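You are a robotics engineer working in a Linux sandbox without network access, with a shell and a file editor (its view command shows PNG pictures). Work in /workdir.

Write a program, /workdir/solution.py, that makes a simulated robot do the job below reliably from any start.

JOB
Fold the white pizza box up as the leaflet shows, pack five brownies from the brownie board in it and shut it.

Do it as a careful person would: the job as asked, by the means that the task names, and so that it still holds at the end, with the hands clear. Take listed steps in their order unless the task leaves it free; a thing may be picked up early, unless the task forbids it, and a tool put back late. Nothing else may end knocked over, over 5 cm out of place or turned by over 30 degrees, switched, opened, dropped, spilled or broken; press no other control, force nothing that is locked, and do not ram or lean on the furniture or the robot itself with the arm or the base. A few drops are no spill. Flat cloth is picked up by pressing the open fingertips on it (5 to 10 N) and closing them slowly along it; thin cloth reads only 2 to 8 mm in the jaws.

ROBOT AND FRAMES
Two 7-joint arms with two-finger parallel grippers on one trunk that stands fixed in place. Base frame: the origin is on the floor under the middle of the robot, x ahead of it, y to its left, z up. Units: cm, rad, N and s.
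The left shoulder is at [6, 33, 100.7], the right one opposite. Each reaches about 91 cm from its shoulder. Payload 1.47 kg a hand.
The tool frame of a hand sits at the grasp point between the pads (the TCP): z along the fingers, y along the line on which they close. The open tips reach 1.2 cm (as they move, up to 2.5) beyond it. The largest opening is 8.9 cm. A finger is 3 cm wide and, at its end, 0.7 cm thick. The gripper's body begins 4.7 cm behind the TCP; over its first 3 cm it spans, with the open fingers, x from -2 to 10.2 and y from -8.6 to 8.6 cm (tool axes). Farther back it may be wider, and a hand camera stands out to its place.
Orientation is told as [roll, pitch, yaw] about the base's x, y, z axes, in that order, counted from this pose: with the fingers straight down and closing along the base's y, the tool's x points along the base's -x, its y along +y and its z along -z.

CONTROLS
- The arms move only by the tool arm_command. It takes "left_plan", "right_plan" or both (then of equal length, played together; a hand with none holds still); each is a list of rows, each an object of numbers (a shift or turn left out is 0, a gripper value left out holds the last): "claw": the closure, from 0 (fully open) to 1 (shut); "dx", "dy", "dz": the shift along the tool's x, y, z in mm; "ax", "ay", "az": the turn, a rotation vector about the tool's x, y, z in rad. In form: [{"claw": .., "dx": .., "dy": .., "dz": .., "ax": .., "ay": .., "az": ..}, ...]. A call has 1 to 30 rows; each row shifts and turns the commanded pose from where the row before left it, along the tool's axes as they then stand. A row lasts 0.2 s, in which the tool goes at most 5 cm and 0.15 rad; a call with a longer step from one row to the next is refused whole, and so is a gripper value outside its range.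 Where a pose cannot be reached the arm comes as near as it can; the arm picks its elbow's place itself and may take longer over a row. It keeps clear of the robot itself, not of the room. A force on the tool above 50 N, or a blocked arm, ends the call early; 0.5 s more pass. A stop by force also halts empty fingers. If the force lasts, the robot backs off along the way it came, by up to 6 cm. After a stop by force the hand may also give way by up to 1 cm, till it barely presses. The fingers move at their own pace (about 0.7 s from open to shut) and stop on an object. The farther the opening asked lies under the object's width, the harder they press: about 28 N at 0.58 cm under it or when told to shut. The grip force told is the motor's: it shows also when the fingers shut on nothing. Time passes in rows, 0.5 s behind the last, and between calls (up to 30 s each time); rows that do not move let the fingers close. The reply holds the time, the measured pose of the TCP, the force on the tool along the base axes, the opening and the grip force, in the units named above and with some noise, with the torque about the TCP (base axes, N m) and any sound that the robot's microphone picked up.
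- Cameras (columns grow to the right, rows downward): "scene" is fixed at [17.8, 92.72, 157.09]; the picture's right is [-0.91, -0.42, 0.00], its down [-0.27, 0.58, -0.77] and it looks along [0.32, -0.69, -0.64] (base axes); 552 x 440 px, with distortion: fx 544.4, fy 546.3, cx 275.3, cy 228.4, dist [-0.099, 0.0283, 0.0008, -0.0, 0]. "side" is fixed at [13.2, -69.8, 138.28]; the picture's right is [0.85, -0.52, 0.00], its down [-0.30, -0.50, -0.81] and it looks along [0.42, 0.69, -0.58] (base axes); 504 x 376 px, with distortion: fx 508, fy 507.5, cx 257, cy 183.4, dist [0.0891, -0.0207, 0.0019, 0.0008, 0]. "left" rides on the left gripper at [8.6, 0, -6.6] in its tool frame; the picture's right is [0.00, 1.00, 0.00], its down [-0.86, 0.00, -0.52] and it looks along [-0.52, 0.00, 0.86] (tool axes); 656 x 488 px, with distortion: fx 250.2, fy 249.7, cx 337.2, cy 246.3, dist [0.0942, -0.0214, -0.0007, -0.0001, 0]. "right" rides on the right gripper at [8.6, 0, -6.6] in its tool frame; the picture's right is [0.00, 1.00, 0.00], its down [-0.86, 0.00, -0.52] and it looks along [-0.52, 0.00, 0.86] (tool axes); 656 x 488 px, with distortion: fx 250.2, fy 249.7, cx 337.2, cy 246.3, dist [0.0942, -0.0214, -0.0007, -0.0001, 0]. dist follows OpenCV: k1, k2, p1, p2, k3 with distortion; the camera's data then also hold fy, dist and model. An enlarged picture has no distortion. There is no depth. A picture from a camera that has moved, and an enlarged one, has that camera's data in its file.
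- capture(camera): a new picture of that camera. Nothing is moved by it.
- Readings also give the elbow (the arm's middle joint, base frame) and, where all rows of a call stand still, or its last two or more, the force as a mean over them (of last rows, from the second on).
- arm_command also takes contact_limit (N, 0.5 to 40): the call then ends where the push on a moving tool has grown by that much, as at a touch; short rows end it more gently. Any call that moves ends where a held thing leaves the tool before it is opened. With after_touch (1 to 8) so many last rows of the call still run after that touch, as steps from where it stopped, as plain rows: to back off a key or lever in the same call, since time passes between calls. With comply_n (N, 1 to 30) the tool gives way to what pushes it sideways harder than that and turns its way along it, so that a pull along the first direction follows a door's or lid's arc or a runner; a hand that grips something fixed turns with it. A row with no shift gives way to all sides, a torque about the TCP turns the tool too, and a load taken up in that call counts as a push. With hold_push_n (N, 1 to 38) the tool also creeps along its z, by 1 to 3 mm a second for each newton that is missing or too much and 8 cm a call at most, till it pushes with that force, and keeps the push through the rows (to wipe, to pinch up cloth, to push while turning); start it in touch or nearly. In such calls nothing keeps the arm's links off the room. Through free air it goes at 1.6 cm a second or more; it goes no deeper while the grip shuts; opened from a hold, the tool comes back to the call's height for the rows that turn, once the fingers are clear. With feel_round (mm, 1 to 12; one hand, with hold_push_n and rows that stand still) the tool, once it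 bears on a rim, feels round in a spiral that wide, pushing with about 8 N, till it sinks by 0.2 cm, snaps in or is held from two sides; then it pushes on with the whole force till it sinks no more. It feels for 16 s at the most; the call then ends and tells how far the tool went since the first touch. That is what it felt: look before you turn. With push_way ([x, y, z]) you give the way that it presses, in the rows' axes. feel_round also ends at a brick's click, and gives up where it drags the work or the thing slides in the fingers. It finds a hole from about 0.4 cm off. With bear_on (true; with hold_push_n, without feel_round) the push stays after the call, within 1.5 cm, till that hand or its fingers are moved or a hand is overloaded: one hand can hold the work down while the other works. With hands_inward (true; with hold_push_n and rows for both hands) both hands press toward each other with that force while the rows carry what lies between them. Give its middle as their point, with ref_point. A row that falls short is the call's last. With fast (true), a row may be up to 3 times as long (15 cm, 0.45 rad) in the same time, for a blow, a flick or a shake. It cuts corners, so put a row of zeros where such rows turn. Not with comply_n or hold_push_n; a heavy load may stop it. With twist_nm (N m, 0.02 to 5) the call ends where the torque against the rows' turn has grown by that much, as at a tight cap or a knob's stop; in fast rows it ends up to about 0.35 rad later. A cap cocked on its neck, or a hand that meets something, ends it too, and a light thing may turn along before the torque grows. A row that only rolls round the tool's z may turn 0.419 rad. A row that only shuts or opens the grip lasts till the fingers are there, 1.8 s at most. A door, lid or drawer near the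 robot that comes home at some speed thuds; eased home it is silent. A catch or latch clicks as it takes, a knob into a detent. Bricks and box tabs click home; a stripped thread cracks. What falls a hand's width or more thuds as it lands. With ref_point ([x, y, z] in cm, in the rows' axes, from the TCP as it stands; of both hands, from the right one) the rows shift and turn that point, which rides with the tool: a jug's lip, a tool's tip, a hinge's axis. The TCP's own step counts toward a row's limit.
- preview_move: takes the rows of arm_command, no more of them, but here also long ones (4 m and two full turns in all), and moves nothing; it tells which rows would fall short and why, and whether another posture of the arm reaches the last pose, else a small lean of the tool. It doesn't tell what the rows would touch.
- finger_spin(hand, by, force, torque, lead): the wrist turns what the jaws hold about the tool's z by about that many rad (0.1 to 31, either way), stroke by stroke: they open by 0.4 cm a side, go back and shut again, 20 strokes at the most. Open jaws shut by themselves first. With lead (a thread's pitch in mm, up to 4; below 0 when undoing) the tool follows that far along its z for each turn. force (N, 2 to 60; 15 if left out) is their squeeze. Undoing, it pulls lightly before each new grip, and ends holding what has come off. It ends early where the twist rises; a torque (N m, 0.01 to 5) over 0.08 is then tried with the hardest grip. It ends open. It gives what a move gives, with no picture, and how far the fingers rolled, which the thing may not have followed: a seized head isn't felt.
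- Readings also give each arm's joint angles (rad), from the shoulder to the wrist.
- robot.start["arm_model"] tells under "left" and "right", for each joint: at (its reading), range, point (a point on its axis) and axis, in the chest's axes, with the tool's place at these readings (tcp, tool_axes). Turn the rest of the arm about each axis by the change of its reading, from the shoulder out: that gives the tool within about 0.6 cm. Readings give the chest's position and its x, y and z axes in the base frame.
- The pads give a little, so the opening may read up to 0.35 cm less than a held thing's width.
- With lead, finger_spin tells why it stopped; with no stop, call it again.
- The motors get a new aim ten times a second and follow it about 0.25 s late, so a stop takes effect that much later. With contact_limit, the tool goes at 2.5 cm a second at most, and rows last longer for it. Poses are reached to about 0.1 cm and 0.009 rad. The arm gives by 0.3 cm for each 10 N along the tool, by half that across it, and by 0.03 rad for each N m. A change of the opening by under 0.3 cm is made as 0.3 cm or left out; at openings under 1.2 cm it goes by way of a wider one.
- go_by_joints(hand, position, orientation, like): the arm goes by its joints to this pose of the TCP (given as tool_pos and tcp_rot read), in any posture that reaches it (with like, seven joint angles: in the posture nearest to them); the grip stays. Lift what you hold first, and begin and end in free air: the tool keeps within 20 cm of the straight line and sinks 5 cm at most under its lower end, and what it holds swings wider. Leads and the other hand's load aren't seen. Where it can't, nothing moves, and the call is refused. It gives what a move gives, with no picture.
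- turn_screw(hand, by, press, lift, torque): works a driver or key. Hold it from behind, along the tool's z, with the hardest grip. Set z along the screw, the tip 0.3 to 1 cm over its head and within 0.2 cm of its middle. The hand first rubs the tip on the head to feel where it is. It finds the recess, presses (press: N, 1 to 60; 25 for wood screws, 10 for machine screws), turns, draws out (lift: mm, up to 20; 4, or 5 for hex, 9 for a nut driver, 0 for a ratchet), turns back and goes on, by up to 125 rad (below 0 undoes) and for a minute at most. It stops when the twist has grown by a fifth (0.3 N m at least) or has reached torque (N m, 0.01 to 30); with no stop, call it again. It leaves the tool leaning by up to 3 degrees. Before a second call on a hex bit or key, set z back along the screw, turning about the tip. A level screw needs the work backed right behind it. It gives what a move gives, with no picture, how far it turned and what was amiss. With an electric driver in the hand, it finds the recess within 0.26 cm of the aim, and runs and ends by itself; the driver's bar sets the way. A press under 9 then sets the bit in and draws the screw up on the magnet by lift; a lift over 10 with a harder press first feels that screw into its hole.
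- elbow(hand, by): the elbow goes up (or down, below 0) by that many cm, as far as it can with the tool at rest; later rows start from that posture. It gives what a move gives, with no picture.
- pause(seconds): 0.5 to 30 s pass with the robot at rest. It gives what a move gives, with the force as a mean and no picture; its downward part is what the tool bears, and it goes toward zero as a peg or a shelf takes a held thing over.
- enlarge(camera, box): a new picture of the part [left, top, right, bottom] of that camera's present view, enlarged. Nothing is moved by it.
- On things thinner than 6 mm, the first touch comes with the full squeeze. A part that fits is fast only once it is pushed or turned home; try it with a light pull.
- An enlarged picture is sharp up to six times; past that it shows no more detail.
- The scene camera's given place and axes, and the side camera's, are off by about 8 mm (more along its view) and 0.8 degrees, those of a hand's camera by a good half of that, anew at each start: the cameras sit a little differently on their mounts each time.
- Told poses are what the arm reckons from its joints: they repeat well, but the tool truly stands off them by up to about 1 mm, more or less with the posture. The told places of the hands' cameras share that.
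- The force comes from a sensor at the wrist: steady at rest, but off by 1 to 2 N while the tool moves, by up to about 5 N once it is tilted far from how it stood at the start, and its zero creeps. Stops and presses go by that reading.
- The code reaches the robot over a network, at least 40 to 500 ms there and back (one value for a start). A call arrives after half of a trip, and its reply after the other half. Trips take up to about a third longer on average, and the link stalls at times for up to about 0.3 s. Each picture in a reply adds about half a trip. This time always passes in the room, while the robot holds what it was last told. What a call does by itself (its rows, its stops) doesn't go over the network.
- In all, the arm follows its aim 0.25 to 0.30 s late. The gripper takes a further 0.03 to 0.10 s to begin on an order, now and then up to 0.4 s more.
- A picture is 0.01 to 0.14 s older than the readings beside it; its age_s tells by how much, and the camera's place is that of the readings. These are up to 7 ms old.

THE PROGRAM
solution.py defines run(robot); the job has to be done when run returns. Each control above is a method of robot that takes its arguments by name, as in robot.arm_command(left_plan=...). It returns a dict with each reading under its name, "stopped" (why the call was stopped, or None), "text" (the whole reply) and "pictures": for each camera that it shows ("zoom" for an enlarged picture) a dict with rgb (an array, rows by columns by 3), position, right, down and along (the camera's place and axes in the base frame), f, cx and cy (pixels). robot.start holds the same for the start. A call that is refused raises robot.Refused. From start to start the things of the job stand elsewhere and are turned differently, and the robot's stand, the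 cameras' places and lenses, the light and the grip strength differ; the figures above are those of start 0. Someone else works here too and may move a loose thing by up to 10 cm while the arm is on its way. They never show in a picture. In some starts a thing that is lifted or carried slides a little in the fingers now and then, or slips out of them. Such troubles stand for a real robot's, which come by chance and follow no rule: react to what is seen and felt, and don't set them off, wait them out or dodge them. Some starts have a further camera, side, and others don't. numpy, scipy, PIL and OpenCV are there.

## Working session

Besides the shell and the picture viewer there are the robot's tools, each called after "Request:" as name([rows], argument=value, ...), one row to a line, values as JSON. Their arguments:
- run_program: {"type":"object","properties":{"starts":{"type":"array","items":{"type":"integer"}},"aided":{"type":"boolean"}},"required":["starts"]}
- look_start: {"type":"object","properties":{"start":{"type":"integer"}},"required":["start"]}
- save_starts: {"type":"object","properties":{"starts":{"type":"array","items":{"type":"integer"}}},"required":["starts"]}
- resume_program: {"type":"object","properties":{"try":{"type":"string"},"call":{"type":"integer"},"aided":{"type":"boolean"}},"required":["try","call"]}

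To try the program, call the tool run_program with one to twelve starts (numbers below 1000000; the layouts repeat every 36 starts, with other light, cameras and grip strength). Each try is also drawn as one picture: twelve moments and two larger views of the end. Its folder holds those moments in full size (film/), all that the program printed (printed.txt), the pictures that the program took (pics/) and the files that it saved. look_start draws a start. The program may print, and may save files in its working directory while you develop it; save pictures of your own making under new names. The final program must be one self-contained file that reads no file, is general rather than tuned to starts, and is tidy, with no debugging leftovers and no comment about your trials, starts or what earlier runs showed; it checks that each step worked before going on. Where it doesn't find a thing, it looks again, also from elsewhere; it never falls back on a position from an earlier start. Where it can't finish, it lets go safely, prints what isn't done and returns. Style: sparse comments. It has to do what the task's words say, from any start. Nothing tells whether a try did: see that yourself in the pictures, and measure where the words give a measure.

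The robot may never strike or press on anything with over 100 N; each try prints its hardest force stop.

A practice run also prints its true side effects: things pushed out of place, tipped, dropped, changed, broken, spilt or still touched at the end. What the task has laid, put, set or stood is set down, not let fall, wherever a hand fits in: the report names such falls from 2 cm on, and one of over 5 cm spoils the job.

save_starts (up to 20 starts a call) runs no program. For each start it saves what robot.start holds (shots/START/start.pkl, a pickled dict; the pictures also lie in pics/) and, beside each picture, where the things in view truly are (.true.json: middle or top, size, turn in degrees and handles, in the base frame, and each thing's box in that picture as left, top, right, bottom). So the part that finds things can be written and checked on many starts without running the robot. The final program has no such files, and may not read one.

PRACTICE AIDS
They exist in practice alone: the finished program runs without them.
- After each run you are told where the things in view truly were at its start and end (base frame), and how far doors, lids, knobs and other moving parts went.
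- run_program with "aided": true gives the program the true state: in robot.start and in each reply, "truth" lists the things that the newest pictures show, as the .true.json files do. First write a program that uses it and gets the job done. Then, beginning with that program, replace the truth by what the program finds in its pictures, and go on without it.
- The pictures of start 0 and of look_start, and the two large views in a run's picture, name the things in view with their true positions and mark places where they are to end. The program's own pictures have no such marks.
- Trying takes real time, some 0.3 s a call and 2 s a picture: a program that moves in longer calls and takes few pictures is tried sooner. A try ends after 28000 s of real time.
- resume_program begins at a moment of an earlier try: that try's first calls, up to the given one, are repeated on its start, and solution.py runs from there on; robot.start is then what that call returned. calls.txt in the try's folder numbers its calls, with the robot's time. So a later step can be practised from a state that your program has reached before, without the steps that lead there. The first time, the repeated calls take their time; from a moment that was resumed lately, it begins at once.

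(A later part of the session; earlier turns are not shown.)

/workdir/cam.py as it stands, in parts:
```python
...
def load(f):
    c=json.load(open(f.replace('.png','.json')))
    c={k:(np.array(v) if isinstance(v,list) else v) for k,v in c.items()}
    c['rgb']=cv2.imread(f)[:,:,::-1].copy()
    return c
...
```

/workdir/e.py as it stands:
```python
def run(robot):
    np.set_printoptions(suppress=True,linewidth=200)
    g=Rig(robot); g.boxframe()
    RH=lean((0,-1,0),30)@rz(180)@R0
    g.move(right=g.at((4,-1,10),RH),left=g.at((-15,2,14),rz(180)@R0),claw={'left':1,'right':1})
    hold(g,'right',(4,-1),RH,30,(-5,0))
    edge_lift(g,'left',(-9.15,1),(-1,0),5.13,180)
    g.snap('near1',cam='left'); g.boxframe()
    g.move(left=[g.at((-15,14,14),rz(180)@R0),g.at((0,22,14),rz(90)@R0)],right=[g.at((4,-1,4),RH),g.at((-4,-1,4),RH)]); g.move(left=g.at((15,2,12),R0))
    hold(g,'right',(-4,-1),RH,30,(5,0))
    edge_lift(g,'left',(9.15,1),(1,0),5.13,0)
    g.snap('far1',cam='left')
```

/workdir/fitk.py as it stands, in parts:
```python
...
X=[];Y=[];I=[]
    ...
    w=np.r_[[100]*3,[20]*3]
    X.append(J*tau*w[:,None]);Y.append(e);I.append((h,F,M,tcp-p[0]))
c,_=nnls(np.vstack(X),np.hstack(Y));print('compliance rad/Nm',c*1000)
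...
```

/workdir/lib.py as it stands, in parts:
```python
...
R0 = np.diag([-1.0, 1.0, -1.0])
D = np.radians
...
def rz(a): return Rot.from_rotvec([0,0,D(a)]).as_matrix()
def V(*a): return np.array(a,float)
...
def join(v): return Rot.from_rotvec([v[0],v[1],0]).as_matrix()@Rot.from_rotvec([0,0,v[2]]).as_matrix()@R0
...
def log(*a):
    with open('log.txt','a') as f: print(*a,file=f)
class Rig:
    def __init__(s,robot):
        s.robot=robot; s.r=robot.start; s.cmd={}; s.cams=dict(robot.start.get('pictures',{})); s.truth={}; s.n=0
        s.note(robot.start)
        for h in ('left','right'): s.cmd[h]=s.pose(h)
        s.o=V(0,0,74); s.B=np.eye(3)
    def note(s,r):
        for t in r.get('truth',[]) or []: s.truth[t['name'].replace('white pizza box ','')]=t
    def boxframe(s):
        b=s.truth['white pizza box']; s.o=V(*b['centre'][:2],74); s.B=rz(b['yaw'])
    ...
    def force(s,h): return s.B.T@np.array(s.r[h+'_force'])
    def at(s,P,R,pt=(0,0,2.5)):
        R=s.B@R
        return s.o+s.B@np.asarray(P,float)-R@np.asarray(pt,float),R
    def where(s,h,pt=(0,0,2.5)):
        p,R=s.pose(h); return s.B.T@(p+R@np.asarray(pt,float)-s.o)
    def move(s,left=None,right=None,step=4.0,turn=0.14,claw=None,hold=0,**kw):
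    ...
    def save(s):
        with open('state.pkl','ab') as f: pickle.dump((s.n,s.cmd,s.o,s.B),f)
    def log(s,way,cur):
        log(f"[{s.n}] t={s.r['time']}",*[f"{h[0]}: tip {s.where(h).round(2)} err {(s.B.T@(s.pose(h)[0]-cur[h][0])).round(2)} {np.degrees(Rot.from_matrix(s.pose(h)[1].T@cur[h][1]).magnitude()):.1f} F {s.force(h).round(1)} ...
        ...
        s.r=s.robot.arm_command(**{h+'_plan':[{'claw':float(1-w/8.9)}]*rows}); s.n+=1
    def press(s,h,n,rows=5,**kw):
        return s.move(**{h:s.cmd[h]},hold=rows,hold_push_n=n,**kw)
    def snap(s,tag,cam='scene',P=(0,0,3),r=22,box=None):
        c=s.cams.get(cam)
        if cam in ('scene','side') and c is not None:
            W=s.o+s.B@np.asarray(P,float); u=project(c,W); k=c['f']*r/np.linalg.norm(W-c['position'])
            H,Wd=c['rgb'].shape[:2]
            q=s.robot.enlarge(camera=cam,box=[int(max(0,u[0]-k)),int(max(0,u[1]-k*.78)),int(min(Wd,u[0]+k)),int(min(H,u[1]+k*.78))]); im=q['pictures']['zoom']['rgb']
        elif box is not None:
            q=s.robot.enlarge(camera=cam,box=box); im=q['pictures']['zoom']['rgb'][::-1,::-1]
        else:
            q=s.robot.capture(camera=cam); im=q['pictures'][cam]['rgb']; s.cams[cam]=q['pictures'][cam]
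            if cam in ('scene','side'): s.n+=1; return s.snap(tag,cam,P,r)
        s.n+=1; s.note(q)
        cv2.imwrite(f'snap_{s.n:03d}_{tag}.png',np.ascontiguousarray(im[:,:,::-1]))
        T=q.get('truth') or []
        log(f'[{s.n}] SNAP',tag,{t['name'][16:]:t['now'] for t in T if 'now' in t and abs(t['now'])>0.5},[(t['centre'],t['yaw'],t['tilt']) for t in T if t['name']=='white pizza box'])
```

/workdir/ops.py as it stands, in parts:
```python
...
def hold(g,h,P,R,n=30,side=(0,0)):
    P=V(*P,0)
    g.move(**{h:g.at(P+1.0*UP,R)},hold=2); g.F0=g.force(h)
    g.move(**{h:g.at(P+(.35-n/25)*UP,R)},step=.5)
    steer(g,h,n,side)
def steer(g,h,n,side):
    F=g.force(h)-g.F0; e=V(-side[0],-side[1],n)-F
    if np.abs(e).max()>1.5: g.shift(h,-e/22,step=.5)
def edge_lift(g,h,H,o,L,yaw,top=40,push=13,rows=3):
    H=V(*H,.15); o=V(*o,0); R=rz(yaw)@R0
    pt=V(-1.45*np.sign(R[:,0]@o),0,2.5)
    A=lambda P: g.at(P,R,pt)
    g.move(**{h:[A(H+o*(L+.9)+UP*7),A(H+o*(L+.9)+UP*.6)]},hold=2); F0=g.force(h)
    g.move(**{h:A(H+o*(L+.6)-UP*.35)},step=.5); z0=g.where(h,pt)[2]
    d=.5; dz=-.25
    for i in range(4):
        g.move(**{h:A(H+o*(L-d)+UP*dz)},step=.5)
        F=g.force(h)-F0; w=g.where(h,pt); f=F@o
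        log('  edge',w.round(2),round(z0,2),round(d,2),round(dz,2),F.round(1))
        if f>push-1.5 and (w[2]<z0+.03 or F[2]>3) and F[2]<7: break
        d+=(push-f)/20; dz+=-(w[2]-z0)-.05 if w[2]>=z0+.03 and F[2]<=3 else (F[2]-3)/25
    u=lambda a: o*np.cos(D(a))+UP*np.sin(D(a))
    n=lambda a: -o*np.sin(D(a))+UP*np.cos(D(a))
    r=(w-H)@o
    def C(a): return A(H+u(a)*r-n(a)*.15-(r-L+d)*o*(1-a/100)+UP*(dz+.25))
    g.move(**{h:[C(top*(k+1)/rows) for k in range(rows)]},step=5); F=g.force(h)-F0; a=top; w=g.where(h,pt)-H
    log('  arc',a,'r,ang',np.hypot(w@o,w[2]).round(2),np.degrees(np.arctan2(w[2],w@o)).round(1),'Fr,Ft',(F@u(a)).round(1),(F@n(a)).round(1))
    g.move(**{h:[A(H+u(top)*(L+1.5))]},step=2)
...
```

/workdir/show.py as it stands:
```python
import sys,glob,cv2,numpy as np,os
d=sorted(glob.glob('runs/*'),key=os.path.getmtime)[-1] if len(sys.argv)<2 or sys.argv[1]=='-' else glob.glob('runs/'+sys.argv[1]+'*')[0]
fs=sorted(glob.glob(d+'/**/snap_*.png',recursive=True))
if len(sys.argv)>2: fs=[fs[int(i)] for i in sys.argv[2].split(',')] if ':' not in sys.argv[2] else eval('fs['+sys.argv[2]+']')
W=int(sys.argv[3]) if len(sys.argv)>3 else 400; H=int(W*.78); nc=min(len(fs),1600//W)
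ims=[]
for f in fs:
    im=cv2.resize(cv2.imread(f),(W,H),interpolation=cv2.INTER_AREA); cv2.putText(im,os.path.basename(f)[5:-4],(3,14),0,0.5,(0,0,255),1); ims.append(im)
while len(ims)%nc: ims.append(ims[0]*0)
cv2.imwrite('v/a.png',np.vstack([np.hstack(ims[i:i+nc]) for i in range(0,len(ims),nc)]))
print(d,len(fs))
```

```bash
cd /workdir && python3 - <<'E'
import re
s=open('ops.py').read()
s=s.replace("top=40,push=13,rows=3","top=35,push=21,rows=3").replace("d=.5; dz=-.25","d=.9; dz=-.25").replace("(1-a/100)","(1-a/200)")
s=s.replace("""    steer(g,h,n,side)
def steer""","""    steer(g,h,n,side); steer(g,h,n,side)
def steer""")
open('ops.py','w').write(s)
s=open('e.py').read().replace("RH,30,(-5,0)","RH,34,(-5,0)").replace("RH,30,(5,0)","RH,34,(5,0)")
open('e.py','w').write(s)
E
./B; python3 fitk.py | tail -32
```

```text
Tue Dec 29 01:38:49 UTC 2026
compliance rad/Nm [ 1.446  2.04   1.599  0.054  4.535  4.349 51.641]
r [-3.7 -3.5 12.9] [ 0.02   0.04   0.725  0.028 -0.1   -0.072] [-0.136 -0.208  0.185 -0.062  0.103 -0.079] [ 0.082 -0.043 -0.021]
r [-3.6 -6.5 24.8] [ 0.382  0.144  1.462  0.188 -0.24  -0.071] [-0.102 -0.227  0.354  0.003  0.249 -0.059] [ 0.035 -0.002 -0.061]
r [ 3.5 -1.1 24.1] [ 0.739  0.374  1.699  0.307 -0.421 -0.109] [ 0.055 -0.129  0.322  0.012  0.281 -0.111] [ 0.042  0.034 -0.012]
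l [-10.3   0.    5.9] [-0.58   0.04  -0.02   0.04   0.24  -0.072] [-0.268  0.118  0.076 -0.04   0.081  0.02 ] [ 0.003  0.016 -0.036]
l [-12.9   1.7   9.9] [-0.655  0.03  -0.02   0.04   0.24  -0.072] [-0.327  0.079  0.051 -0.06   0.067 -0.005] [ 0.004  0.035 -0.022]
l [-7.6 -1.  -1.3] [-0.557  0.15  -0.43   0.04   0.32  -0.032] [-0.171  0.191 -0.206 -0.053  0.087  0.067] [-0.013 -0.02  -0.035]
r [-5.1 -6.1 32.5] [ 0.414  0.349  1.933  0.308 -0.28  -0.03 ] [-0.125 -0.303  0.436  0.023  0.235  0.146] [ 0.037 -0.022 -0.069]
l [ 7.9 -0.8 -0.1] [ 0.25  0.03  0.08 -0.06 -0.32  0.04] [-0.112 -0.065 -0.253 -0.022 -0.061  0.009] [-0.004 -0.016 -0.056]
l [10.  -0.1  0.1] [ 0.385  0.1    0.15  -0.08  -0.42   0.039] [-0.105 -0.125 -0.285 -0.053 -0.085 -0.008] [ 0.088  0.133 -0.065]
l [10.   0.2 -0.1] [ 0.465  0.13   0.15  -0.08  -0.42   0.039] [-0.029 -0.125 -0.271 -0.056 -0.088 -0.018] [ 0.063  0.142 -0.079]
l [10.7  0.6 -2.2] [ 0.439  0.28  -0.003 -0.039 -0.42   0.06 ] [-0.015 -0.08  -0.252 -0.05  -0.135 -0.009] [ 0.063 -0.005  0.021]
r [-4.  -5.6 17.1] [ 0.15   0.1    1.165  0.208 -0.14   0.073] [-0.18  -0.237  0.15   0.011  0.192  0.081] [ 0.026  0.009 -0.026]
r [ 0.4 -1.5 21.1] [ 0.525  0.289  1.731  0.428 -0.32   0.035] [ 0.015 -0.363  0.158  0.046  0.272 -0.013] [ 0.016 -0.016 -0.089]
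l [-3.2  1.7  6.2] [-0.04   0.02   0.12   0.     0.    -0.032] [-0.046  0.029  0.045 -0.008  0.018 -0.02 ] [ 0.005 -0.014  0.023]
l [-8.2 -0.1  6.5] [-0.34   0.     0.05   0.     0.06  -0.092] [-0.129  0.118  0.057 -0.043 -0.009  0.007] [-0.004  0.018 -0.036]
l [-11.4  -0.3   6.2] [-0.57   0.    -0.072  0.041  0.2   -0.132] [-0.2    0.136  0.022 -0.044  0.044  0.005] [ 0.062  0.041 -0.009]
l [-11.7  -0.5   4.6] [-0.63   0.    -0.192  0.041  0.24  -0.132] [-0.197  0.122 -0.04  -0.063  0.04   0.011] [ 0.066  0.009 -0.016]
r [-4.8 -6.9 19.7] [ 0.03   0.16   1.145  0.168 -0.1   -0.008] [-0.223 -0.219  0.304 -0.04   0.198  0.011] [ 0.147 -0.022  0.018]
r [-5.9 -5.7 25.8] [ 0.025  0.432  1.584  0.348 -0.14   0.033] [-0.215 -0.275  0.365  0.     0.247  0.058] [ 0.091 -0.018 -0.054]
l [ 7.5 -0.9  0.6] [ 0.38  0.06  0.08 -0.08 -0.2   0.04] [ 0.002 -0.029 -0.297 -0.033  0.065  0.008] [ 0.06  -0.016 -0.002]
l [10.7 -1.5  0.3] [ 0.605  0.12   0.236 -0.079 -0.34   0.079] [ 0.087  0.016 -0.266 -0.007  0.026  0.016] [ 0.03  -0.086  0.002]
l [12.9 -1.3  0.4] [ 0.67   0.18   0.342 -0.059 -0.42   0.059] [ 0.031 -0.006 -0.261  0.014  0.022 -0.021] [ 0.078  0.109 -0.002]
l [11.8 -0.3  1.5] [ 0.675  0.2    0.402 -0.059 -0.38   0.059] [ 0.029 -0.06  -0.233 -0.006  0.054 -0.014] [0.113 0.082 0.019]
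```

Request:
run_program(starts=[24], aided=true)

```text
start 24: the program ran to its end; ended at 43 s after 29 calls; force stops 0; side effects: sale box is still touched; picture: runs/020_start24/film.png
truly, at the start (base frame, cm): white pizza box middle [52.1, 10.0, 74.1], turned 0.0 degrees; brownie middle [64.8, -31.1, 75.9], turned 97.0 degrees; white pizza box inside top [52.1, 10.1, 74.3], turned 0.0 degrees; brownie middle [63.6, -23.8, 75.9], turned 105.0 degrees; brownie middle [56.5, -32.5, 75.9], turned 96.0 degrees; brownie middle [47.5, -30.3, 75.9], turned 100.0 degrees; brownie middle [55.2, -25.2, 75.9], turned 102.0 degrees; white pizza box left side middle [40.4, 9.9, 74.1], turned to 0.0 degrees (shut 90.0, open 0.0); white pizza box left back ear middle [40.4, 22.1, 74.1], turned to 0.0 degrees (shut 90.0, open 0.0); white pizza box left front ear middle [40.5, -2.3, 74.1], turned to -0.0 degrees (shut 90.0, open 0.0); white pizza box back wall middle [52.1, 22.2, 74.1], turned to -0.0 degrees (shut 90.0, open 0.0); white pizza box front wall middle [52.2, -2.3, 74.1], turned to -0.0 degrees (shut 90.0, open 0.0); white pizza box wall top middle [52.2, -5.1, 74.1], turned to -0.0 degrees (shut 90.0, open 0.0); white pizza box right side middle [63.8, 10.0, 74.1], turned to 0.0 degrees (shut 90.0, open 0.0); white pizza box inner wall middle [52.2, -8.0, 74.1], turned to 0.0 degrees (shut 90.0, open 0.0); white pizza box right back ear middle [63.8, 22.2, 74.1], turned to 0.0 degrees (shut 90.0, open 0.0)
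truly, at the end (base frame, cm): white pizza box middle [52.2, 10.2, 74.1], turned 0.0 degrees; brownie middle [64.8, -31.1, 75.9], turned 97.0 degrees; white pizza box inside top [52.2, 10.4, 74.3], turned 0.0 degrees; brownie middle [63.6, -23.8, 75.9], turned 105.0 degrees; brownie middle [56.5, -32.5, 75.9], turned 96.0 degrees; brownie middle [47.5, -30.3, 75.9], turned 100.0 degrees; brownie middle [55.2, -25.2, 75.9], turned 102.0 degrees; white pizza box right side middle [63.9, 10.3, 74.6], turned to 9.5 degrees (shut 90.0, open 0.0); white pizza box left side middle [40.5, 10.1, 74.6], turned to 9.5 degrees (shut 90.0, open 0.0); white pizza box front wall middle [52.3, -2.0, 74.2], turned to 0.1 degrees (shut 90.0, open 0.0); white pizza box left front ear middle [40.6, -2.1, 74.6], turned to 0.1 degrees (shut 90.0, open 0.0); white pizza box wall top middle [52.3, -4.9, 74.2], turned to -0.0 degrees (shut 90.0, open 0.0); white pizza box right back ear middle [63.8, 22.4, 74.6], turned to 0.0 degrees (shut 90.0, open 0.0); white pizza box back wall middle [52.2, 22.4, 74.2], turned to 0.0 degrees (shut 90.0, open 0.0); white pizza box right front ear middle [64.0, -2.0, 74.6], turned to 0.0 degrees (shut 90.0, open 0.0); box leaflet middle [85.2, 11.5, 87.3], turned -95.0 degrees
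truly, parts that move: white pizza box left side turns from 90 (shut) to 0 (open) degrees: 0 at the start, 0 to 31 on the way, 9.5 at the end; white pizza box left back ear turns from 90 (shut) to 0 (open) degrees: 0 at the start, 0 to 0 on the way, 0 at the end; white pizza box left front ear turns from 90 (shut) to 0 (open) degrees: -0 at the start, -0 to 0.1 on the way, 0.1 at the end; white pizza box back wall turns from 90 (shut) to 0 (open) degrees: -0 at the start, -0 to -0 on the way, 0 at the end; white pizza box front wall turns from 90 (shut) to 0 (open) degrees: -0 at the start, -0 to 0.1 on the way, 0.1 at the end; white pizza box wall top turns from 90 (shut) to 0 (open) degrees: -0 at the start, -0 to -0 on the way, -0 at the end; white pizza box right side turns from 90 (shut) to 0 (open) degrees: 0 at the start, 0 to 30.3 on the way, 9.5 at the end; white pizza box inner wall turns from 90 (shut) to 0 (open) degrees: 0 at the start, 0 to 0 on the way, -0 at the end
```

```bash
cd /workdir; ./L | grep -v '^\[[0-9]*\] t='
```

```text
  edge [-14.08   0.99  -0.05] -0.05 0.9 -0.25 [-14.7  -1.1   9.9]
  edge [-14.08   0.99  -0.06] -0.05 1.22 0.03 [-17.9  -1.7   7.7]
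  edge [-13.87   1.14  -0.05] -0.05 1.37 0.21 [-14.8  -0.7   2.3]
  edge [-13.55   1.17  -0.05] -0.05 1.68 0.19 [-16.3   1.2   3.6]
  arc 35 r,ang 4.39 33.6 Fr,Ft 13.8 -6.6
[14] SNAP near1 {'left side': 9.5} [([52.9, 10.1, 74.1], -1.0, 0)]
  edge [13.96  1.1   0.05] -0.05 0.9 -0.25 [ 9.9 -1.4  0. ]
  edge [13.85  1.26  0.19] -0.05 1.45 -0.4 [17.5 -0.4 -0.7]
  edge [13.79  1.31  0.02] -0.05 1.63 -0.69 [18.7 -0.8  0.7]
  edge [13.77  1.34 -0.02] -0.05 1.74 -0.81 [19.3  0.   1. ]
  arc 35 r,ang 4.45 32.3 Fr,Ft 13.7 -6.9
[29] SNAP far1 {'right side': 9.5, 'left side': 9.5} [([52.2, 10.2, 74.1], 0.0, 0)]
```

```bash
cd /workdir && python3 - <<'E'
s=open('fitk.py').read()
s=s.replace("X.append(J*tau*w[:,None])","""R=p[1];F=np.array(F);M=np.array(M);z=R[:,2];Fa=z*(F@z);Z=np.zeros(3)
    ex=np.array([np.r_[Fa,Z],np.r_[F-Fa,Z],np.r_[Z,M*20]]).T*1e-3
    X.append(np.hstack([J*tau*w[:,None],ex]))""")
s+="\nr=np.array([y-x@c for x,y in zip(X,Y)]);print(len(r),r.std(0),np.array(Y).std(0))"
open('fitk.py','w').write(s)
E
python3 fitk.py
```

```text
compliance rad/Nm [    0.824     0.211     1.608     1.59      2.455     2.023     0.    31656.182  9368.831 14278.387]
l [-14.6  -0.9   9.9] [-0.68  -0.02   0.06   0.141  0.179 -0.172] [-0.019  0.059 -0.074  0.054 -0.034 -0.009] [-0.015  0.116 -0.103]
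l [-17.8  -1.5   7.7] [-0.965 -0.01  -0.206  0.142  0.379 -0.213] [-0.044  0.033 -0.154 -0.005  0.04  -0.002] [0.109 0.057 0.028]
l [-14.7  -0.5   2.3] [-0.91   0.13  -0.384  0.142  0.419 -0.173] [-0.044  0.062 -0.132  0.001  0.08  -0.017] [ 0.099 -0.004 -0.002]
l [-16.2   1.4   3.6] [-0.89   0.16  -0.356  0.182  0.459 -0.134] [ 0.06  -0.001 -0.093 -0.009  0.075  0.007] [0.121 0.052 0.004]
l [-15.    1.4   2.5] [-0.887  0.18  -0.4    0.181  0.459 -0.114] [-0.021  0.031 -0.101 -0.009  0.078  0.003] [ 0.011  0.043 -0.066]
r [-5.  -7.8 22.5] [ 0.059  0.15   1.285  0.246 -0.144  0.118] [-0.083  0.02  -0.007 -0.046 -0.005  0.112] [0.035 0.039 0.016]
r [-6.4 -5.8 29.8] [ 0.05   0.447  1.788  0.405 -0.186  0.139] [-0.041 -0.025 -0.037 -0.077  0.003  0.069] [ 0.097  0.003 -0.039]
r [-5.2 -3.6 31.5] [ 0.104  0.664  1.969  0.525 -0.247  0.14 ] [-0.047  0.021 -0.05  -0.056  0.001  0.03 ] [-0.019  0.092 -0.018]
l [ 9.8 -1.7  0.1] [ 0.545  0.099  0.17  -0.065 -0.299  0.069] [ 0.024  0.073 -0.162 -0.011  0.002  0.025] [0.051 0.002 0.007]
l [17.4 -0.8 -0.6] [ 0.948  0.259  0.479 -0.069 -0.599  0.108] [-0.005 -0.017 -0.034 -0.026 -0.075 -0.003] [ 0.039  0.039 -0.024]
l [18.6 -1.2  0.8] [ 1.063  0.316  0.606 -0.109 -0.659  0.127] [ 0.008  0.072 -0.042 -0.056 -0.082  0.012] [ 0.092  0.019 -0.031]
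l [19.2 -0.4  1.1] [ 1.147  0.344  0.69  -0.11  -0.699  0.127] [ 0.029  0.019  0.01  -0.046 -0.096 -0.001] [ 0.005  0.001 -0.075]
l [15.1  0.5  2.3] [ 0.911  0.384  0.535 -0.028 -0.56   0.109] [-0.001  0.048 -0.069 -0.018 -0.084 -0.008] [ 0.096  0.094 -0.015]
r [-4.  -5.6 17.1] [ 0.15   0.1    1.165  0.208 -0.14   0.073] [-0.01  -0.013  0.067 -0.046 -0.034  0.072] [ 0.026  0.009 -0.026]
r [ 0.4 -1.5 21.1] [ 0.525  0.289  1.731  0.428 -0.32   0.035] [ 0.067 -0.094  0.141 -0.028 -0.056  0.059] [ 0.016 -0.016 -0.089]
l [-3.2  1.7  6.2] [-0.04   0.02   0.12   0.     0.    -0.032] [ 0.027  0.001 -0.071 -0.021 -0.026 -0.021] [ 0.005 -0.014  0.023]
l [-8.2 -0.1  6.5] [-0.34   0.     0.05   0.     0.06  -0.092] [ 0.007  0.041 -0.067 -0.039 -0.044 -0.005] [-0.004  0.018 -0.036]
l [-11.4  -0.3   6.2] [-0.57   0.    -0.072  0.041  0.2   -0.132] [-0.014  0.015 -0.094 -0.036  0.006 -0.01 ] [ 0.062  0.041 -0.009]
l [-11.7  -0.5   4.6] [-0.63   0.    -0.192  0.041  0.24  -0.132] [-0.009 -0.009 -0.128 -0.061 -0.    -0.004] [ 0.066  0.009 -0.016]
r [-4.8 -6.9 19.7] [ 0.03   0.16   1.145  0.168 -0.1   -0.008] [-0.052  0.039  0.033 -0.086  0.004 -0.037] [ 0.147 -0.022  0.018]
r [-5.9 -5.7 25.8] [ 0.025  0.432  1.584  0.348 -0.14   0.033] [-0.037  0.062  0.044 -0.057  0.014 -0.028] [ 0.091 -0.018 -0.054]
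l [ 7.5 -0.9  0.6] [ 0.38  0.06  0.08 -0.08 -0.2   0.04] [-0.039  0.009 -0.201 -0.047  0.022  0.005] [ 0.06  -0.016 -0.002]
l [10.7 -1.5  0.3] [ 0.605  0.12   0.236 -0.079 -0.34   0.079] [ 0.019  0.067 -0.137 -0.013 -0.013  0.026] [ 0.03  -0.086  0.002]
l [12.9 -1.3  0.4] [ 0.67   0.18   0.342 -0.059 -0.42   0.059] [-0.049  0.065 -0.106  0.    -0.02  -0.011] [ 0.078  0.109 -0.002]
l [11.8 -0.3  1.5] [ 0.675  0.2    0.402 -0.059 -0.38   0.059] [-0.028  0.018 -0.07  -0.016 -0.012 -0.015] [0.113 0.082 0.019]
39 [0.053 0.042 0.084 0.043 0.053 0.038] [0.594 0.162 0.789 0.181 0.316 0.097]
```

```bash
cd /workdir && python3 - <<'E'
s=open('fitk.py').read()
s=s.replace("ex=np.array([np.r_[Fa,Z],np.r_[F-Fa,Z],np.r_[Z,M*20]]).T*1e-3","ex=np.array([np.r_[Fa,Z],np.r_[F-Fa,Z],np.r_[Z,M*20],[0,0,-1,0,0,0]]).T*1e-3")
open('fitk.py','w').write(s)
E
python3 fitk.py | sed -n '1p;$p'
```

```text
compliance rad/Nm [     0.678      0.563      1.639      1.509      2.075      1.481      2.823  33885.041  12482.914  19175.557 132958.918]
39 [0.052 0.044 0.053 0.044 0.051 0.039] [0.594 0.162 0.789 0.181 0.316 0.097]
```

```bash
cd /workdir && python3 - <<'E'
s=open('lib.py').read()
s=s.replace("""    def where(s,h""","""    def jac(s,h):
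        m=s.model[h]; R=np.eye(3); t=np.zeros(3); A=[]; P=[]
        for a,p,q0,q in zip(m['axis'],m['point'],m['at'],s.r[h+'_joint angles']):
            a=R@a/np.linalg.norm(a); p=R@p+t; A.append(a); P.append(p)
            Q=Rot.from_rotvec(a*(q-q0)).as_matrix(); R=Q@R; t=Q@(t-p)+p
        return np.vstack([np.cross(A,(R@m['tcp']+t-np.array(P))/100).T,np.array(A).T])
    def push(s,h,P,R,f,pt=(0,0,2.5)):
        p,R=s.at(P,R,pt); F=s.B@np.asarray(f,float); M=np.cross(R@np.asarray(pt,float)/100,F); J=s.jac(h)
        d=J@(GIVE*(J.T@np.r_[F,M])); Fa=R[:,2]*(F@R[:,2])
        return p+100*d[:3]+.034*Fa+.0125*(F-Fa),Rot.from_rotvec(d[3:]+.019*M).as_matrix()@R
    def where(s,h""")
s=s.replace("_LOG=[]","GIVE=V(.68,.56,1.64,1.5,2.1,1.5,2.8)*1e-3")
s=s.replace("        s.o=V(0,0,74); s.B=np.eye(3)","""        s.o=V(0,0,74); s.B=np.eye(3); s.model=robot.start.get('arm_model')
        if RESUME: s.n,s.cmd,s.o,s.B,s.model=pickle.loads(RESUME)""")
s=s.replace("pickle.dump((s.n,s.cmd,s.o,s.B),f)","pickle.dump((s.n,s.cmd,s.o,s.B,s.model),f)")
s=s.replace("s.n+=1; s.note(q)","s.n+=1; s.note(q); s.save()")
s=s.replace("def press(s,h,n","def wait(s,t):\n        s.r=s.robot.pause(seconds=t); s.n+=1; s.save(); log(f'[{s.n}] wait',s.force('left').round(1),s.force('right').round(1))\n    def press(s,h,n")
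open('lib.py','w').write(s)
E
cat > B <<'E'
#!/usr/bin/env python3
# ./B [run call]  builds solution.py (experiment), optionally with the rig state of a run's call inlined
import sys,pickle,glob,os,time
os.chdir('/workdir'); res=None
if len(sys.argv)>2:
    f=open(glob.glob('runs/'+sys.argv[1]+'*/state.pkl')[0],'rb')
    while True:
        try: st=pickle.load(f)
        except EOFError: break
        if st[0]<=int(sys.argv[2]): res=(int(sys.argv[2]),)+st[1:]
    res=pickle.dumps(res)
src=f'RESUME={res!r}\n'+''.join(open(x).read() for x in ('lib.py','ops.py','e.py'))
compile(src,'s','exec'); open('solution.py','w').write(src); print(time.ctime())
E
cat > ops.py <<'E'
UP=V(0,0,1); EX=V(1,0,0); EY=V(0,1,0)
def lean(toward,deg):
    t=np.asarray(toward,float); return Rot.from_rotvec(np.cross(UP,t/np.linalg.norm(t))*D(deg)).as_matrix()
def hold(g,h,P,R,n=30,side=(0,0)):
    P=V(*P,.3); pt=V(0,0,2.5); z=max(-(R@V(a*1.45,b*.55,0))[2] for a in(-1,1) for b in(-1,1)); P[2]+=z
    g.move(**{h:g.at(P+.8*UP,R)})
    g.move(**{h:[g.at(P,R),g.push(h,P,R,(0,0,-n*.6)),g.push(h,P,R,(*side,-n))]},step=.6)
def arc(o):
    return (lambda a: o*np.cos(D(a))+UP*np.sin(D(a))),(lambda a: -o*np.sin(D(a))+UP*np.cos(D(a)))
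def catch(g,h,H,o,L,R,pt,N):
    E=H+o*L; E[2]=0
    g.move(**{h:[g.at(E+o*.8+UP*7,R,pt),g.at(E+o*.8+UP*.7,R,pt)]},hold=1); F0=g.force(h)
    g.move(**{h:[g.at(E+o*.6-UP*.05,R,pt),g.push(h,E,R,-o*N*.5-UP*2,pt),g.push(h,E,R,-o*N-UP*2,pt)]},step=.5)
    for i in range(3):
        F=g.force(h)-F0; w=g.where(h,pt); f=F@o
        log('  edge',w.round(2),F.round(1))
        if abs(f-N)<2.5 and (F[2]>.8 or w[2]<0) and F[2]<5: break
        E=E+o*((w-E)@o); E[2]+=(F[2]-2)*.03 if F[2]>.8 else -max(w[2],0)-.05
        g.move(**{h:g.push(h,E,R,-o*N-UP*2,pt)},step=.5)
    return (w-E)@o+(E-H)@o-L,E[2]
def flap_up(g,h,H,o,L,yaw,top=135,N=17,wait=5,T=4.5):
    H=V(*H,.15); o=V(*o,0); R=rz(yaw)@R0; u,n=arc(o)
    pt=V(-1.45*np.sign(R[:,0]@o),0,2.5)
    d,dz=catch(g,h,H,o,L,R,pt,N); H=H+o*d
    def C(a):
        if a<=90:
            s=np.interp(a,[36,75],[0,.9]); k=np.interp(a,[24,36,48,60,75,90],[N,.85*N,2.2*T,1.55*T,1.2*T,T])
            f=-k*u(a)+T*n(a) if a<30 else -k*o
            return g.push(h,H+u(a)*L-n(a)*.15-UP*(s-dz*(1-a/90)),R,f,pt)
        return g.push(h,H+u(a)*(L-.9)-n(a)*.15,R,T*n(a),pt)
    g.move(**{h:[C(a) for a in (12,24,36,48,60,75,90,*np.linspace(90,top,5)[1:])]},step=5)
    g.snap('held',cam=h); g.wait(wait)
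    P=lambda a: g.at(H+u(a)*(L-.9)-n(a)*.15,R,pt)
    g.move(**{h:[P(a) for a in np.linspace(top,60,5)[1:]]+[g.at(H+u(60)*L+o*.7+UP*5,R,pt)]})
def ear_in(g,h,sx,sy,yaw,sig=78,top=155,wait=4):
    R=rz(yaw)@R0; w=EX*sx*np.cos(D(sig))+UP*np.sin(D(sig)); m=-EX*sx*np.sin(D(sig))+UP*np.cos(D(sig))
    H=V(sx*9.15,sy*9.33,.15)+w*3.6
    def C(b,gap=0):
        e=sy*EY*np.cos(D(b))+m*np.sin(D(b)); k=-sy*EY*np.sin(D(b))+m*np.cos(D(b))
        P=H+3.6*e-k*(.15+gap+1.45*abs(k@R[:,0])+1.1*abs(k@R[:,1])); P[2]=max(P[2]-.7,2.6); return P
    g.move(**{h:[g.at(C(0,1.)+UP*5,R),g.at(C(0,1.),R)]})
    g.move(**{h:[g.at(C(b),R) for b in np.linspace(0,top,11)]},step=2)
    g.snap('earheld',cam=h); g.wait(wait)
    g.move(**{h:[g.at(C(top-25),R),g.at(C(top-50),R),g.at(C(top-50)+UP*6,R)]})
E
cat > e.py <<'E'
def run(robot):
    np.set_printoptions(suppress=True,linewidth=200)
    g=Rig(robot); g.boxframe()
    RH=lean((0,-1,0),30)@rz(180)@R0
    g.move(right=g.at((3,-2,10),RH),left=g.at((-16,3,14),R0),claw={'left':1,'right':1})
    hold(g,'right',(3,-2),RH,33,(-6,0))
    flap_up(g,'left',(-9.15,2),(-1,0),5.1,0)
    g.snap('near',cam='left'); g.boxframe()
    g.move(left=[g.at((-12,12,14),R0),g.at((12,12,14),R0),g.at((16,3,12),R0)],right=[g.at((3,-2,3),RH),g.at((-3,-2,3),RH)])
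    hold(g,'right',(-3,-2),RH,33,(6,0))
    flap_up(g,'left',(9.15,2),(1,0),5.1,0)
    g.snap('far',cam='left'); g.boxframe()
    LH=lean((0,1,0),30)@rz(0)@R0
    g.move(left=[g.at((10,12,12),R0),g.at((0,7,10),LH)],right=[g.at((-3,-2,10),RH),g.at((-11,-13,12),rz(90)@R0)])
    hold(g,'left',(0,7),LH,20)
    ear_in(g,'right',-1,-1,90)
    g.snap('ear1',cam='right')
    ear_in(g,'right',1,-1,90)
    g.snap('ear2',cam='right'); g.snap('ears')
E
./B
```

```text
Tue Dec 29 01:44:52 2026
```

Request:
run_program(starts=[24], aided=true)

```text
start 24: the program ran to its end; ended at 78 s after 38 calls; force stops 0; side effects: sale box is still touched; picture: runs/021_start24/film.png
truly, at the start (base frame, cm): white pizza box middle [52.1, 10.0, 74.1], turned 0.0 degrees; brownie middle [64.8, -31.1, 75.9], turned 97.0 degrees; white pizza box inside top [52.1, 10.1, 74.3], turned 0.0 degrees; brownie middle [63.6, -23.8, 75.9], turned 105.0 degrees; brownie middle [56.5, -32.5, 75.9], turned 96.0 degrees; brownie middle [47.5, -30.3, 75.9], turned 100.0 degrees; brownie middle [55.2, -25.2, 75.9], turned 102.0 degrees; white pizza box left side middle [40.4, 9.9, 74.1], turned to 0.0 degrees (shut 90.0, open 0.0); white pizza box left back ear middle [40.4, 22.1, 74.1], turned to 0.0 degrees (shut 90.0, open 0.0); white pizza box left front ear middle [40.5, -2.3, 74.1], turned to -0.0 degrees (shut 90.0, open 0.0); white pizza box back wall middle [52.1, 22.2, 74.1], turned to -0.0 degrees (shut 90.0, open 0.0); white pizza box front wall middle [52.2, -2.3, 74.1], turned to -0.0 degrees (shut 90.0, open 0.0); white pizza box wall top middle [52.2, -5.1, 74.1], turned to -0.0 degrees (shut 90.0, open 0.0); white pizza box right side middle [63.8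, 10.0, 74.1], turned to 0.0 degrees (shut 90.0, open 0.0); white pizza box inner wall middle [52.2, -8.0, 74.1], turned to 0.0 degrees (shut 90.0, open 0.0); white pizza box right back ear middle [63.8, 22.2, 74.1], turned to 0.0 degrees (shut 90.0, open 0.0)
truly, at the end (base frame, cm): white pizza box middle [53.4, 11.8, 74.1], turned 8.0 degrees; brownie middle [64.8, -31.1, 75.9], turned 97.0 degrees; white pizza box inside top [53.4, 11.9, 74.3], turned 8.0 degrees; brownie middle [63.6, -23.8, 75.9], turned 105.0 degrees; brownie middle [56.5, -32.5, 75.9], turned 96.0 degrees; brownie middle [47.5, -30.3, 75.9], turned 100.0 degrees; brownie middle [55.2, -25.2, 75.9], turned 102.0 degrees; white pizza box back wall middle [51.7, 23.9, 74.2], turned to 0.0 degrees (shut 90.0, open 0.0); white pizza box left back ear middle [42.1, 22.5, 76.6], turned to -0.5 degrees (shut 90.0, open 0.0); white pizza box left side middle [43.8, 10.4, 76.7], turned to 78.0 degrees (shut 90.0, open 0.0); white pizza box right back ear middle [61.4, 25.2, 76.6], turned to -1.3 degrees (shut 90.0, open 0.0); white pizza box right front ear middle [64.7, 1.0, 76.6], turned to -1.3 degrees (shut 90.0, open 0.0); white pizza box front wall middle [55.1, -0.4, 74.2], turned to 0.0 degrees (shut 90.0, open 0.0); white pizza box right side middle [63.0, 13.1, 76.7], turned to 78.0 degrees (shut 90.0, open 0.0); white pizza box wall top middle [55.5, -3.2, 74.2], turned to 1.3 degrees (shut 90.0, open 0.0); white pizza box inner wall middle [55.8, -6.0, 74.3], turned to 1.3 degrees (shut 90.0, open 0.0)
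truly, parts that move: white pizza box left side turns from 90 (shut) to 0 (open) degrees: 0 at the start, 0 to 134.3 on the way, 78 at the end; white pizza box left back ear turns from 90 (shut) to 0 (open) degrees: 0 at the start, -0.5 to 0 on the way, -0.5 at the end; white pizza box left front ear turns from 90 (shut) to 0 (open) degrees: -0 at the start, -0.4 to 25.5 on the way, 14.3 at the end; white pizza box back wall turns from 90 (shut) to 0 (open) degrees: -0 at the start, -0 to 1.7 on the way, 0 at the end; white pizza box front wall turns from 90 (shut) to 0 (open) degrees: -0 at the start, -7.8 to -0 on the way, 0 at the end; white pizza box wall top turns from 90 (shut) to 0 (open) degrees: -0 at the start, -0 to 4.4 on the way, 1.3 at the end; white pizza box right side turns from 90 (shut) to 0 (open) degrees: 0 at the start, 0 to 135.2 on the way, 78 at the end; white pizza box inner wall turns from 90 (shut) to 0 (open) degrees: 0 at the start, 0 to 1.8 on the way, 1.3 at the end
```

```bash
cd /workdir; ./L | cut -c1-230; python3 show.py
```

```text
[1] t=5.6 l: tip [-16.08   3.14  13.94] err [-0.08  0.14 -0.06] 0.0 F [0.  0.2 0.1] w 0.0 r: tip [ 3.03 -2.01  9.92] err [ 0.04 -0.01 -0.09] 0.2 F [-0.1 -1.   0.2] w 0.0 
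[2] t=6.8 r: tip [ 2.95 -1.95  1.33] err [-0.04  0.05 -0.05] 0.2 F [-0.4 -1.  -0.1] w 0.0 
[3] t=9.2 r: tip [ 2.97 -2.05  0.28] err [1.09 0.54 2.51] 2.6 F [ 3.9 -1.5 32.3] w 0.0 
[4] t=10.9 l: tip [-16.65   2.08   0.66] err [-0.15  0.08 -0.04] 0.1 F [-0.2  0.   0. ] w 0.0 
[5] t=12.9 l: tip [-15.69   2.08  -0.03] err [-0.99  0.25 -0.37] 1.2 F [-14.5  -0.7   1.2] w 0.0 
  edge [-14.24   2.09  -0.03] [-14.3  -0.7   1.2]
[6] t=13.8 l: tip [-15.68   2.1   -0.03] err [-1.02  0.25 -0.35] 1.3 F [-15.7  -1.8   1.4] w 0.0 
  edge [-14.23   2.11  -0.03] [-15.5  -1.8   1.4]
[7] t=16.7 l: tip [-7.05  2.1   3.79] err [0.48 0.1  0.66] 1.6 F [3.8 0.9 9.4] w 0.0 
[8] SNAP held {'left side': 134.1} [([52.2, 10.0, 74.1], 0.0, 0)]
[9] wait [4.  0.4 9.3] [ 5.7  0.8 31.2]
[10] t=25.1 l: tip [-13.92   2.14   9.44] err [-0.1   0.13 -0.13] 0.3 F [ 0.   0.  -0.1] w 0.0 
[11] SNAP near {'left side': 77.9} [([52.1, 10.0, 74.1], 0.0, 0)]
[12] t=29.2 l: tip [15.92  3.15 12.04] err [-0.09  0.15  0.04] 0.2 F [0. 0. 0.] w 0.0 r: tip [-3.04 -2.01  2.92] err [-0.04 -0.01 -0.08] 0.1 F [ 0.1 -0.9  0. ] w 0.0 
[13] t=30.0 r: tip [-3.03 -2.04  1.29] err [-0.04 -0.04 -0.08] 0.2 F [ 0.  -1.   0.1] w 0.0 
[14] t=32.1 r: tip [-3.07 -2.01  0.28] err [0.02 0.87 2.01] 1.7 F [-6.5 -1.5 32.2] w 0.0 
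[15] t=34.5 l: tip [16.36  2.15  0.71] err [-0.15  0.15  0.01] 0.2 F [0.1 0.1 0. ] w 0.0 
[16] t=36.6 l: tip [15.39  2.06 -0.03] err [0.69 0.34 0.74] 1.6 F [10.5  1.3  5.5] w 0.0 
  edge [13.94  2.06 -0.03] [10.4  1.2  5.5]
[17] t=37.5 l: tip [15.34  2.14 -0.03] err [0.97 0.4  0.64] 2.0 F [17.8 -0.4  0.9] w 0.0 
  edge [13.89  2.13 -0.04] [17.7 -0.5  0.9]
[18] t=40.4 l: tip [7.16 2.05 3.22] err [0.07 0.08 0.36] 0.5 F [ 2.2 -0.5  3.9] w 0.0 
[19] SNAP held {'right side': 135.0, 'left side': 77.8, 'right back ear': -1.8, 'right front ear': -1.8} [([51.5, 9.7, 74.1], 0.0, 0)]
[20] wait [ 1.6 -0.2  4.9] [-6.9 -1.3 32.3]
[21] t=48.0 l: tip [13.33  2.26  9.54] err [-0.16  0.26 -0.03] 0.2 F [ 0.4  0.  -0.4] w 0.0 
[22] SNAP far {'left side': 77.8, 'right side': 78.2, 'right back ear': -1.3, 'right front ear': -1.3} [([51.5, 9.7, 74.1], 0.0, 0)]
[23] t=52.1 l: tip [-0.12  7.15  9.94] err [-0.12  0.14 -0.06] 0.2 F [ 1.3  0.1 -1. ] w 0.0 r: tip [-11.05 -13.08  11.95] err [-0.05 -0.08 -0.05] 0.3 F [ 0.1  0.  -0.3] w 0.0 
[24] t=53.5 l: tip [-0.08  7.15  1.29] err [-0.09  0.15 -0.08] 0.2 F [ 1.4  0.  -1.2] w 0.0 
[25] t=55.2 l: tip [-0.09  7.27  0.31] err [0.37 0.14 0.86] 0.7 F [ 0.9  1.6 18.6] w 0.0 
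[26] t=56.8 r: tip [-12.2  -12.93   2.55] err [-0.12  0.   -0.05] 0.2 F [ 0.1  0.  -0.2] w 0.0 
[27] t=59.6 r: tip [-6.64 -8.15  3.67] err [ 0.24 -1.31  0.05] 1.6 F [ -5.  -22.3   9.8] w 0.0 
[28] SNAP earheld {'left front ear': 25.5, 'back wall': 1.7, 'left side': 108.7, 'front wall': -7.8, 'right back ear': -1.3, 'wall top': 4.4, 'right side': 78.0, 'inner wall': 1.8} [([53.2, 12.2, 74.4], 5.0, 2)]
[29] wait [ 4.7 12.2 19.4] [ -5.1 -21.6   9.7]
[30] t=66.0 r: tip [ -6.07 -10.17   9.76] err [-0.04 -0.01 -0.03] 0.2 F [ 0.3  0.2 -0.5] w 0.0 
[31] SNAP ear1 {'left front ear': 14.3, 'left side': 78.0, 'right back ear': -1.3, 'right side': 78.0, 'wall top': 1.3, 'inner wall': 1.4} [([53.5, 11.8, 74.1], 8.0, 0)]
[32] t=68.2 r: tip [ 12.06 -12.88   2.55] err [-0.02  0.05 -0.05] 0.2 F [0.  0.2 0. ] w 0.0 
[33] t=71.1 r: tip [ 6.82 -6.74  3.6 ] err [-0.05  0.06 -0.02] 0.2 F [ 0.2  0.3 -0.4] w 0.0 
[34] SNAP earheld {'right front ear': -1.3, 'wall top': 1.3, 'inner wall': 1.3, 'left side': 78.0, 'right side': 78.0, 'right back ear': -1.3} [([53.4, 11.8, 74.1], 8.0, 0)]
[35] wait [ 5.1  3.5 16.9] [ 0.1  0.2 -0.3]
[36] t=77.3 r: tip [  5.88 -10.14   9.77] err [-0.15  0.01 -0.02] 0.2 F [ 0.1  0.1 -0.3] w 0.0 
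[37] SNAP ear2 {'left side': 78.0, 'right back ear': -1.3, 'right front ear': -1.3, 'right side': 78.0, 'wall top': 1.3, 'inner wall': 1.3} [([53.4, 11.8, 74.1], 8.0, 0)]
[38] SNAP ears {'left side': 78.0, 'right back ear': -1.3, 'right front ear': -1.3, 'right side': 78.0, 'wall top': 1.3, 'inner wall': 1.3} [([53.4, 11.8, 74.1], 8.0, 0)]
runs/021_start24 9
```

View /workdir/v/a.png

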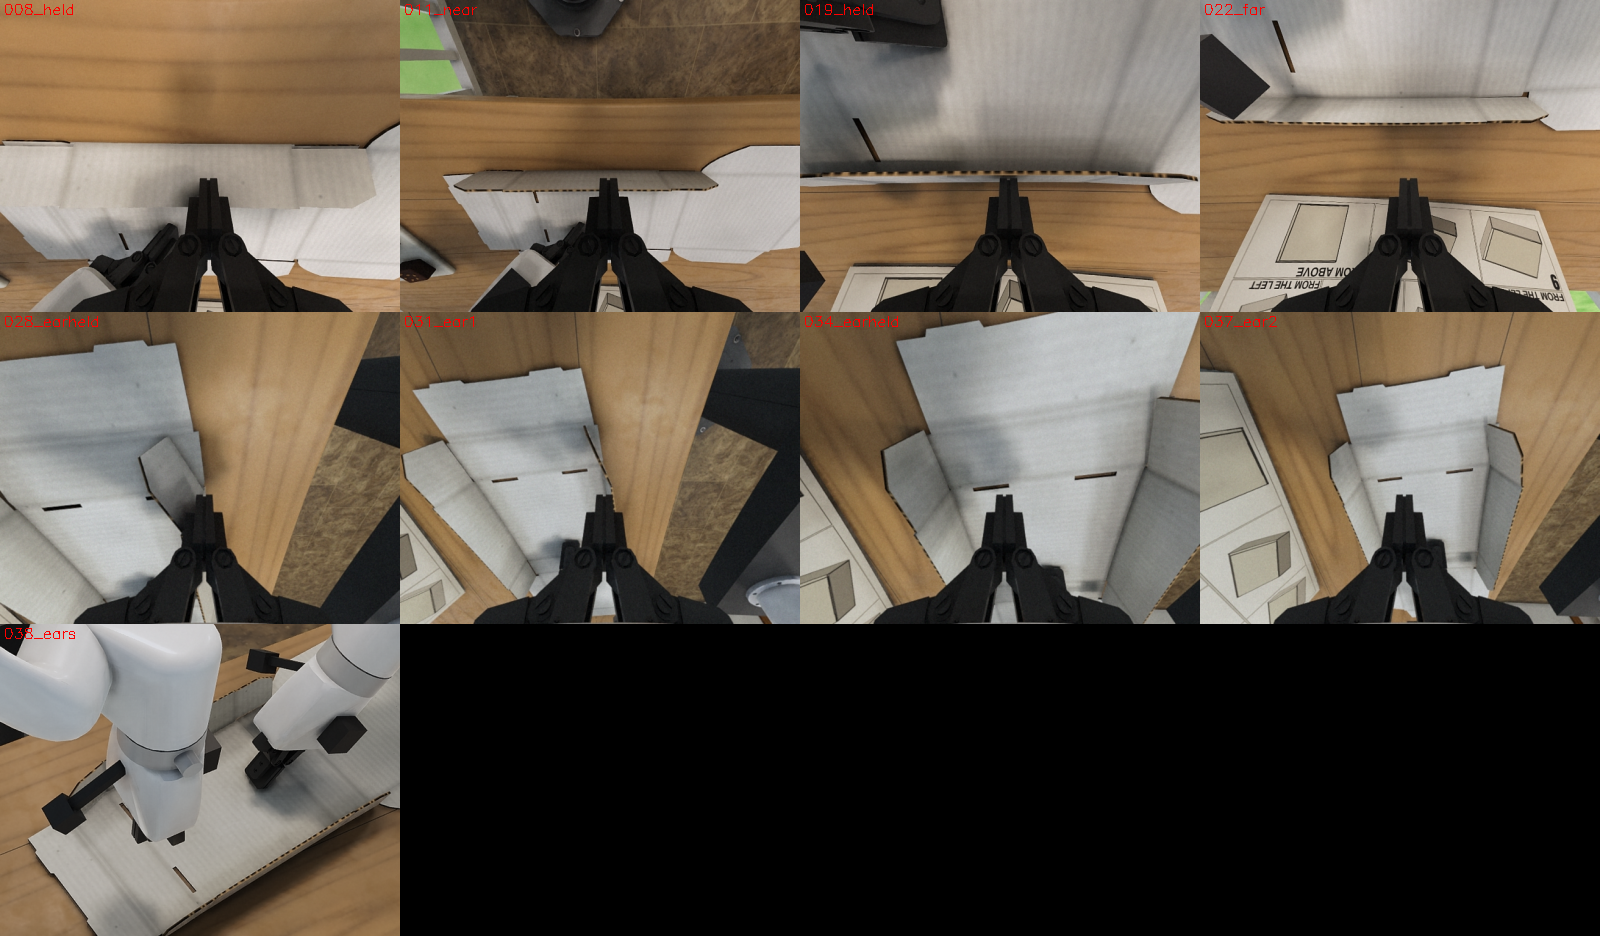

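```bash
cd /workdir && python3 - <<'E'
s=open('ops.py').read()
s=s.replace("sig=78,top=155,wait=4","sig=85,top=145,wait=4")
s+='''
def pinch_side(g,h,sx,y,yaw,tilt,sig=85):
    R=lean(EX*sx,90-sig)@lean(EY*np.sign(tilt),abs(tilt))@rz(yaw)@R0
    P=V(sx*9.15,y,.15)+(EX*sx*np.cos(D(sig))+UP*np.sin(D(sig)))*2.8
    g.move(**{h:[(*g.at(P+UP*7+EX*sx*.4,R),4),g.at(P+EX*sx*.3,R)]})
    g.move(**{h:(*g.at(P,R),0)},hold=3)
    return P,R
def unpinch(g,h,P,R):
    g.move(**{h:[(*g.at(P,R),4)]},hold=2); g.move(**{h:g.at(P+UP*7,R)})
def roll_front(g,h,x=0,yaw=90,N=9,T=2.5):
    o=-EY; H=V(x,-9.65,.15); L=10.7; R=rz(yaw)@R0; u,n=arc(o)
    pt=V(-1.45*np.sign(R[:,0]@o),0,2.5)
    d,dz=catch(g,h,H,o,L,R,pt,N); H=H+o*d
    def C(a):
        s=np.interp(a,[36,75],[0,1.2]); k=np.interp(a,[24,36,48,60,75,90],[N,.85*N,2.2*T,1.55*T,1.2*T,T])
        f=-k*u(a)+T*n(a) if a<30 else -k*o
        return g.push(h,H+u(a)*L-n(a)*.15-UP*(s-dz*(1-a/90)),R,f,pt)
    g.move(**{h:[C(a) for a in (12,24,36,48,60,75,90)]},step=5)
    g.snap('f90',cam=h)
    for grp in (((-9,9.2),),((-7.35,7.7),),((-6,6.5),(-5,5.6)),((-4,3.5),),((-4.6,2.6),(-5.4,2.)),((-6.4,1.5),),((-7.2,1.4),),((-7.6,1.4),)):
        g.move(**{h:[g.at((x,y-d,z),R) for y,z in grp]},step=1); g.snap('roll',cam=h)
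'''
open('ops.py','w').write(s)
E
cat > e.py <<'E'
def run(robot):
    np.set_printoptions(suppress=True,linewidth=200)
    g=Rig(robot)
    RH=lean((0,-1,0),30)@rz(180)@R0
    g.move(left=[g.at((10,12,12),R0),g.at((-9,7,12),lean(EY,35)@rz(90)@R0)],right=[g.at((-3,-2,10),RH),g.at((-11,-13,12),rz(90)@R0)])
    for sx in (-1,1):
        P,R=pinch_side(g,'left',sx,6,90,35)
        ear_in(g,'right',sx,-1,90)
        unpinch(g,'left',P,R)
        g.snap('ear',cam='right'); g.boxframe()
    LH=lean((0,1,0),30)@rz(0)@R0
    g.move(left=(*g.at((0,7,10),LH),0),right=g.at((0,-20,10),rz(90)@R0))
    hold(g,'left',(0,7),LH,25)
    roll_front(g,'right')
    g.snap('end')
E
./B 021 22
```

```text
Tue Dec 29 01:49:28 2026
```

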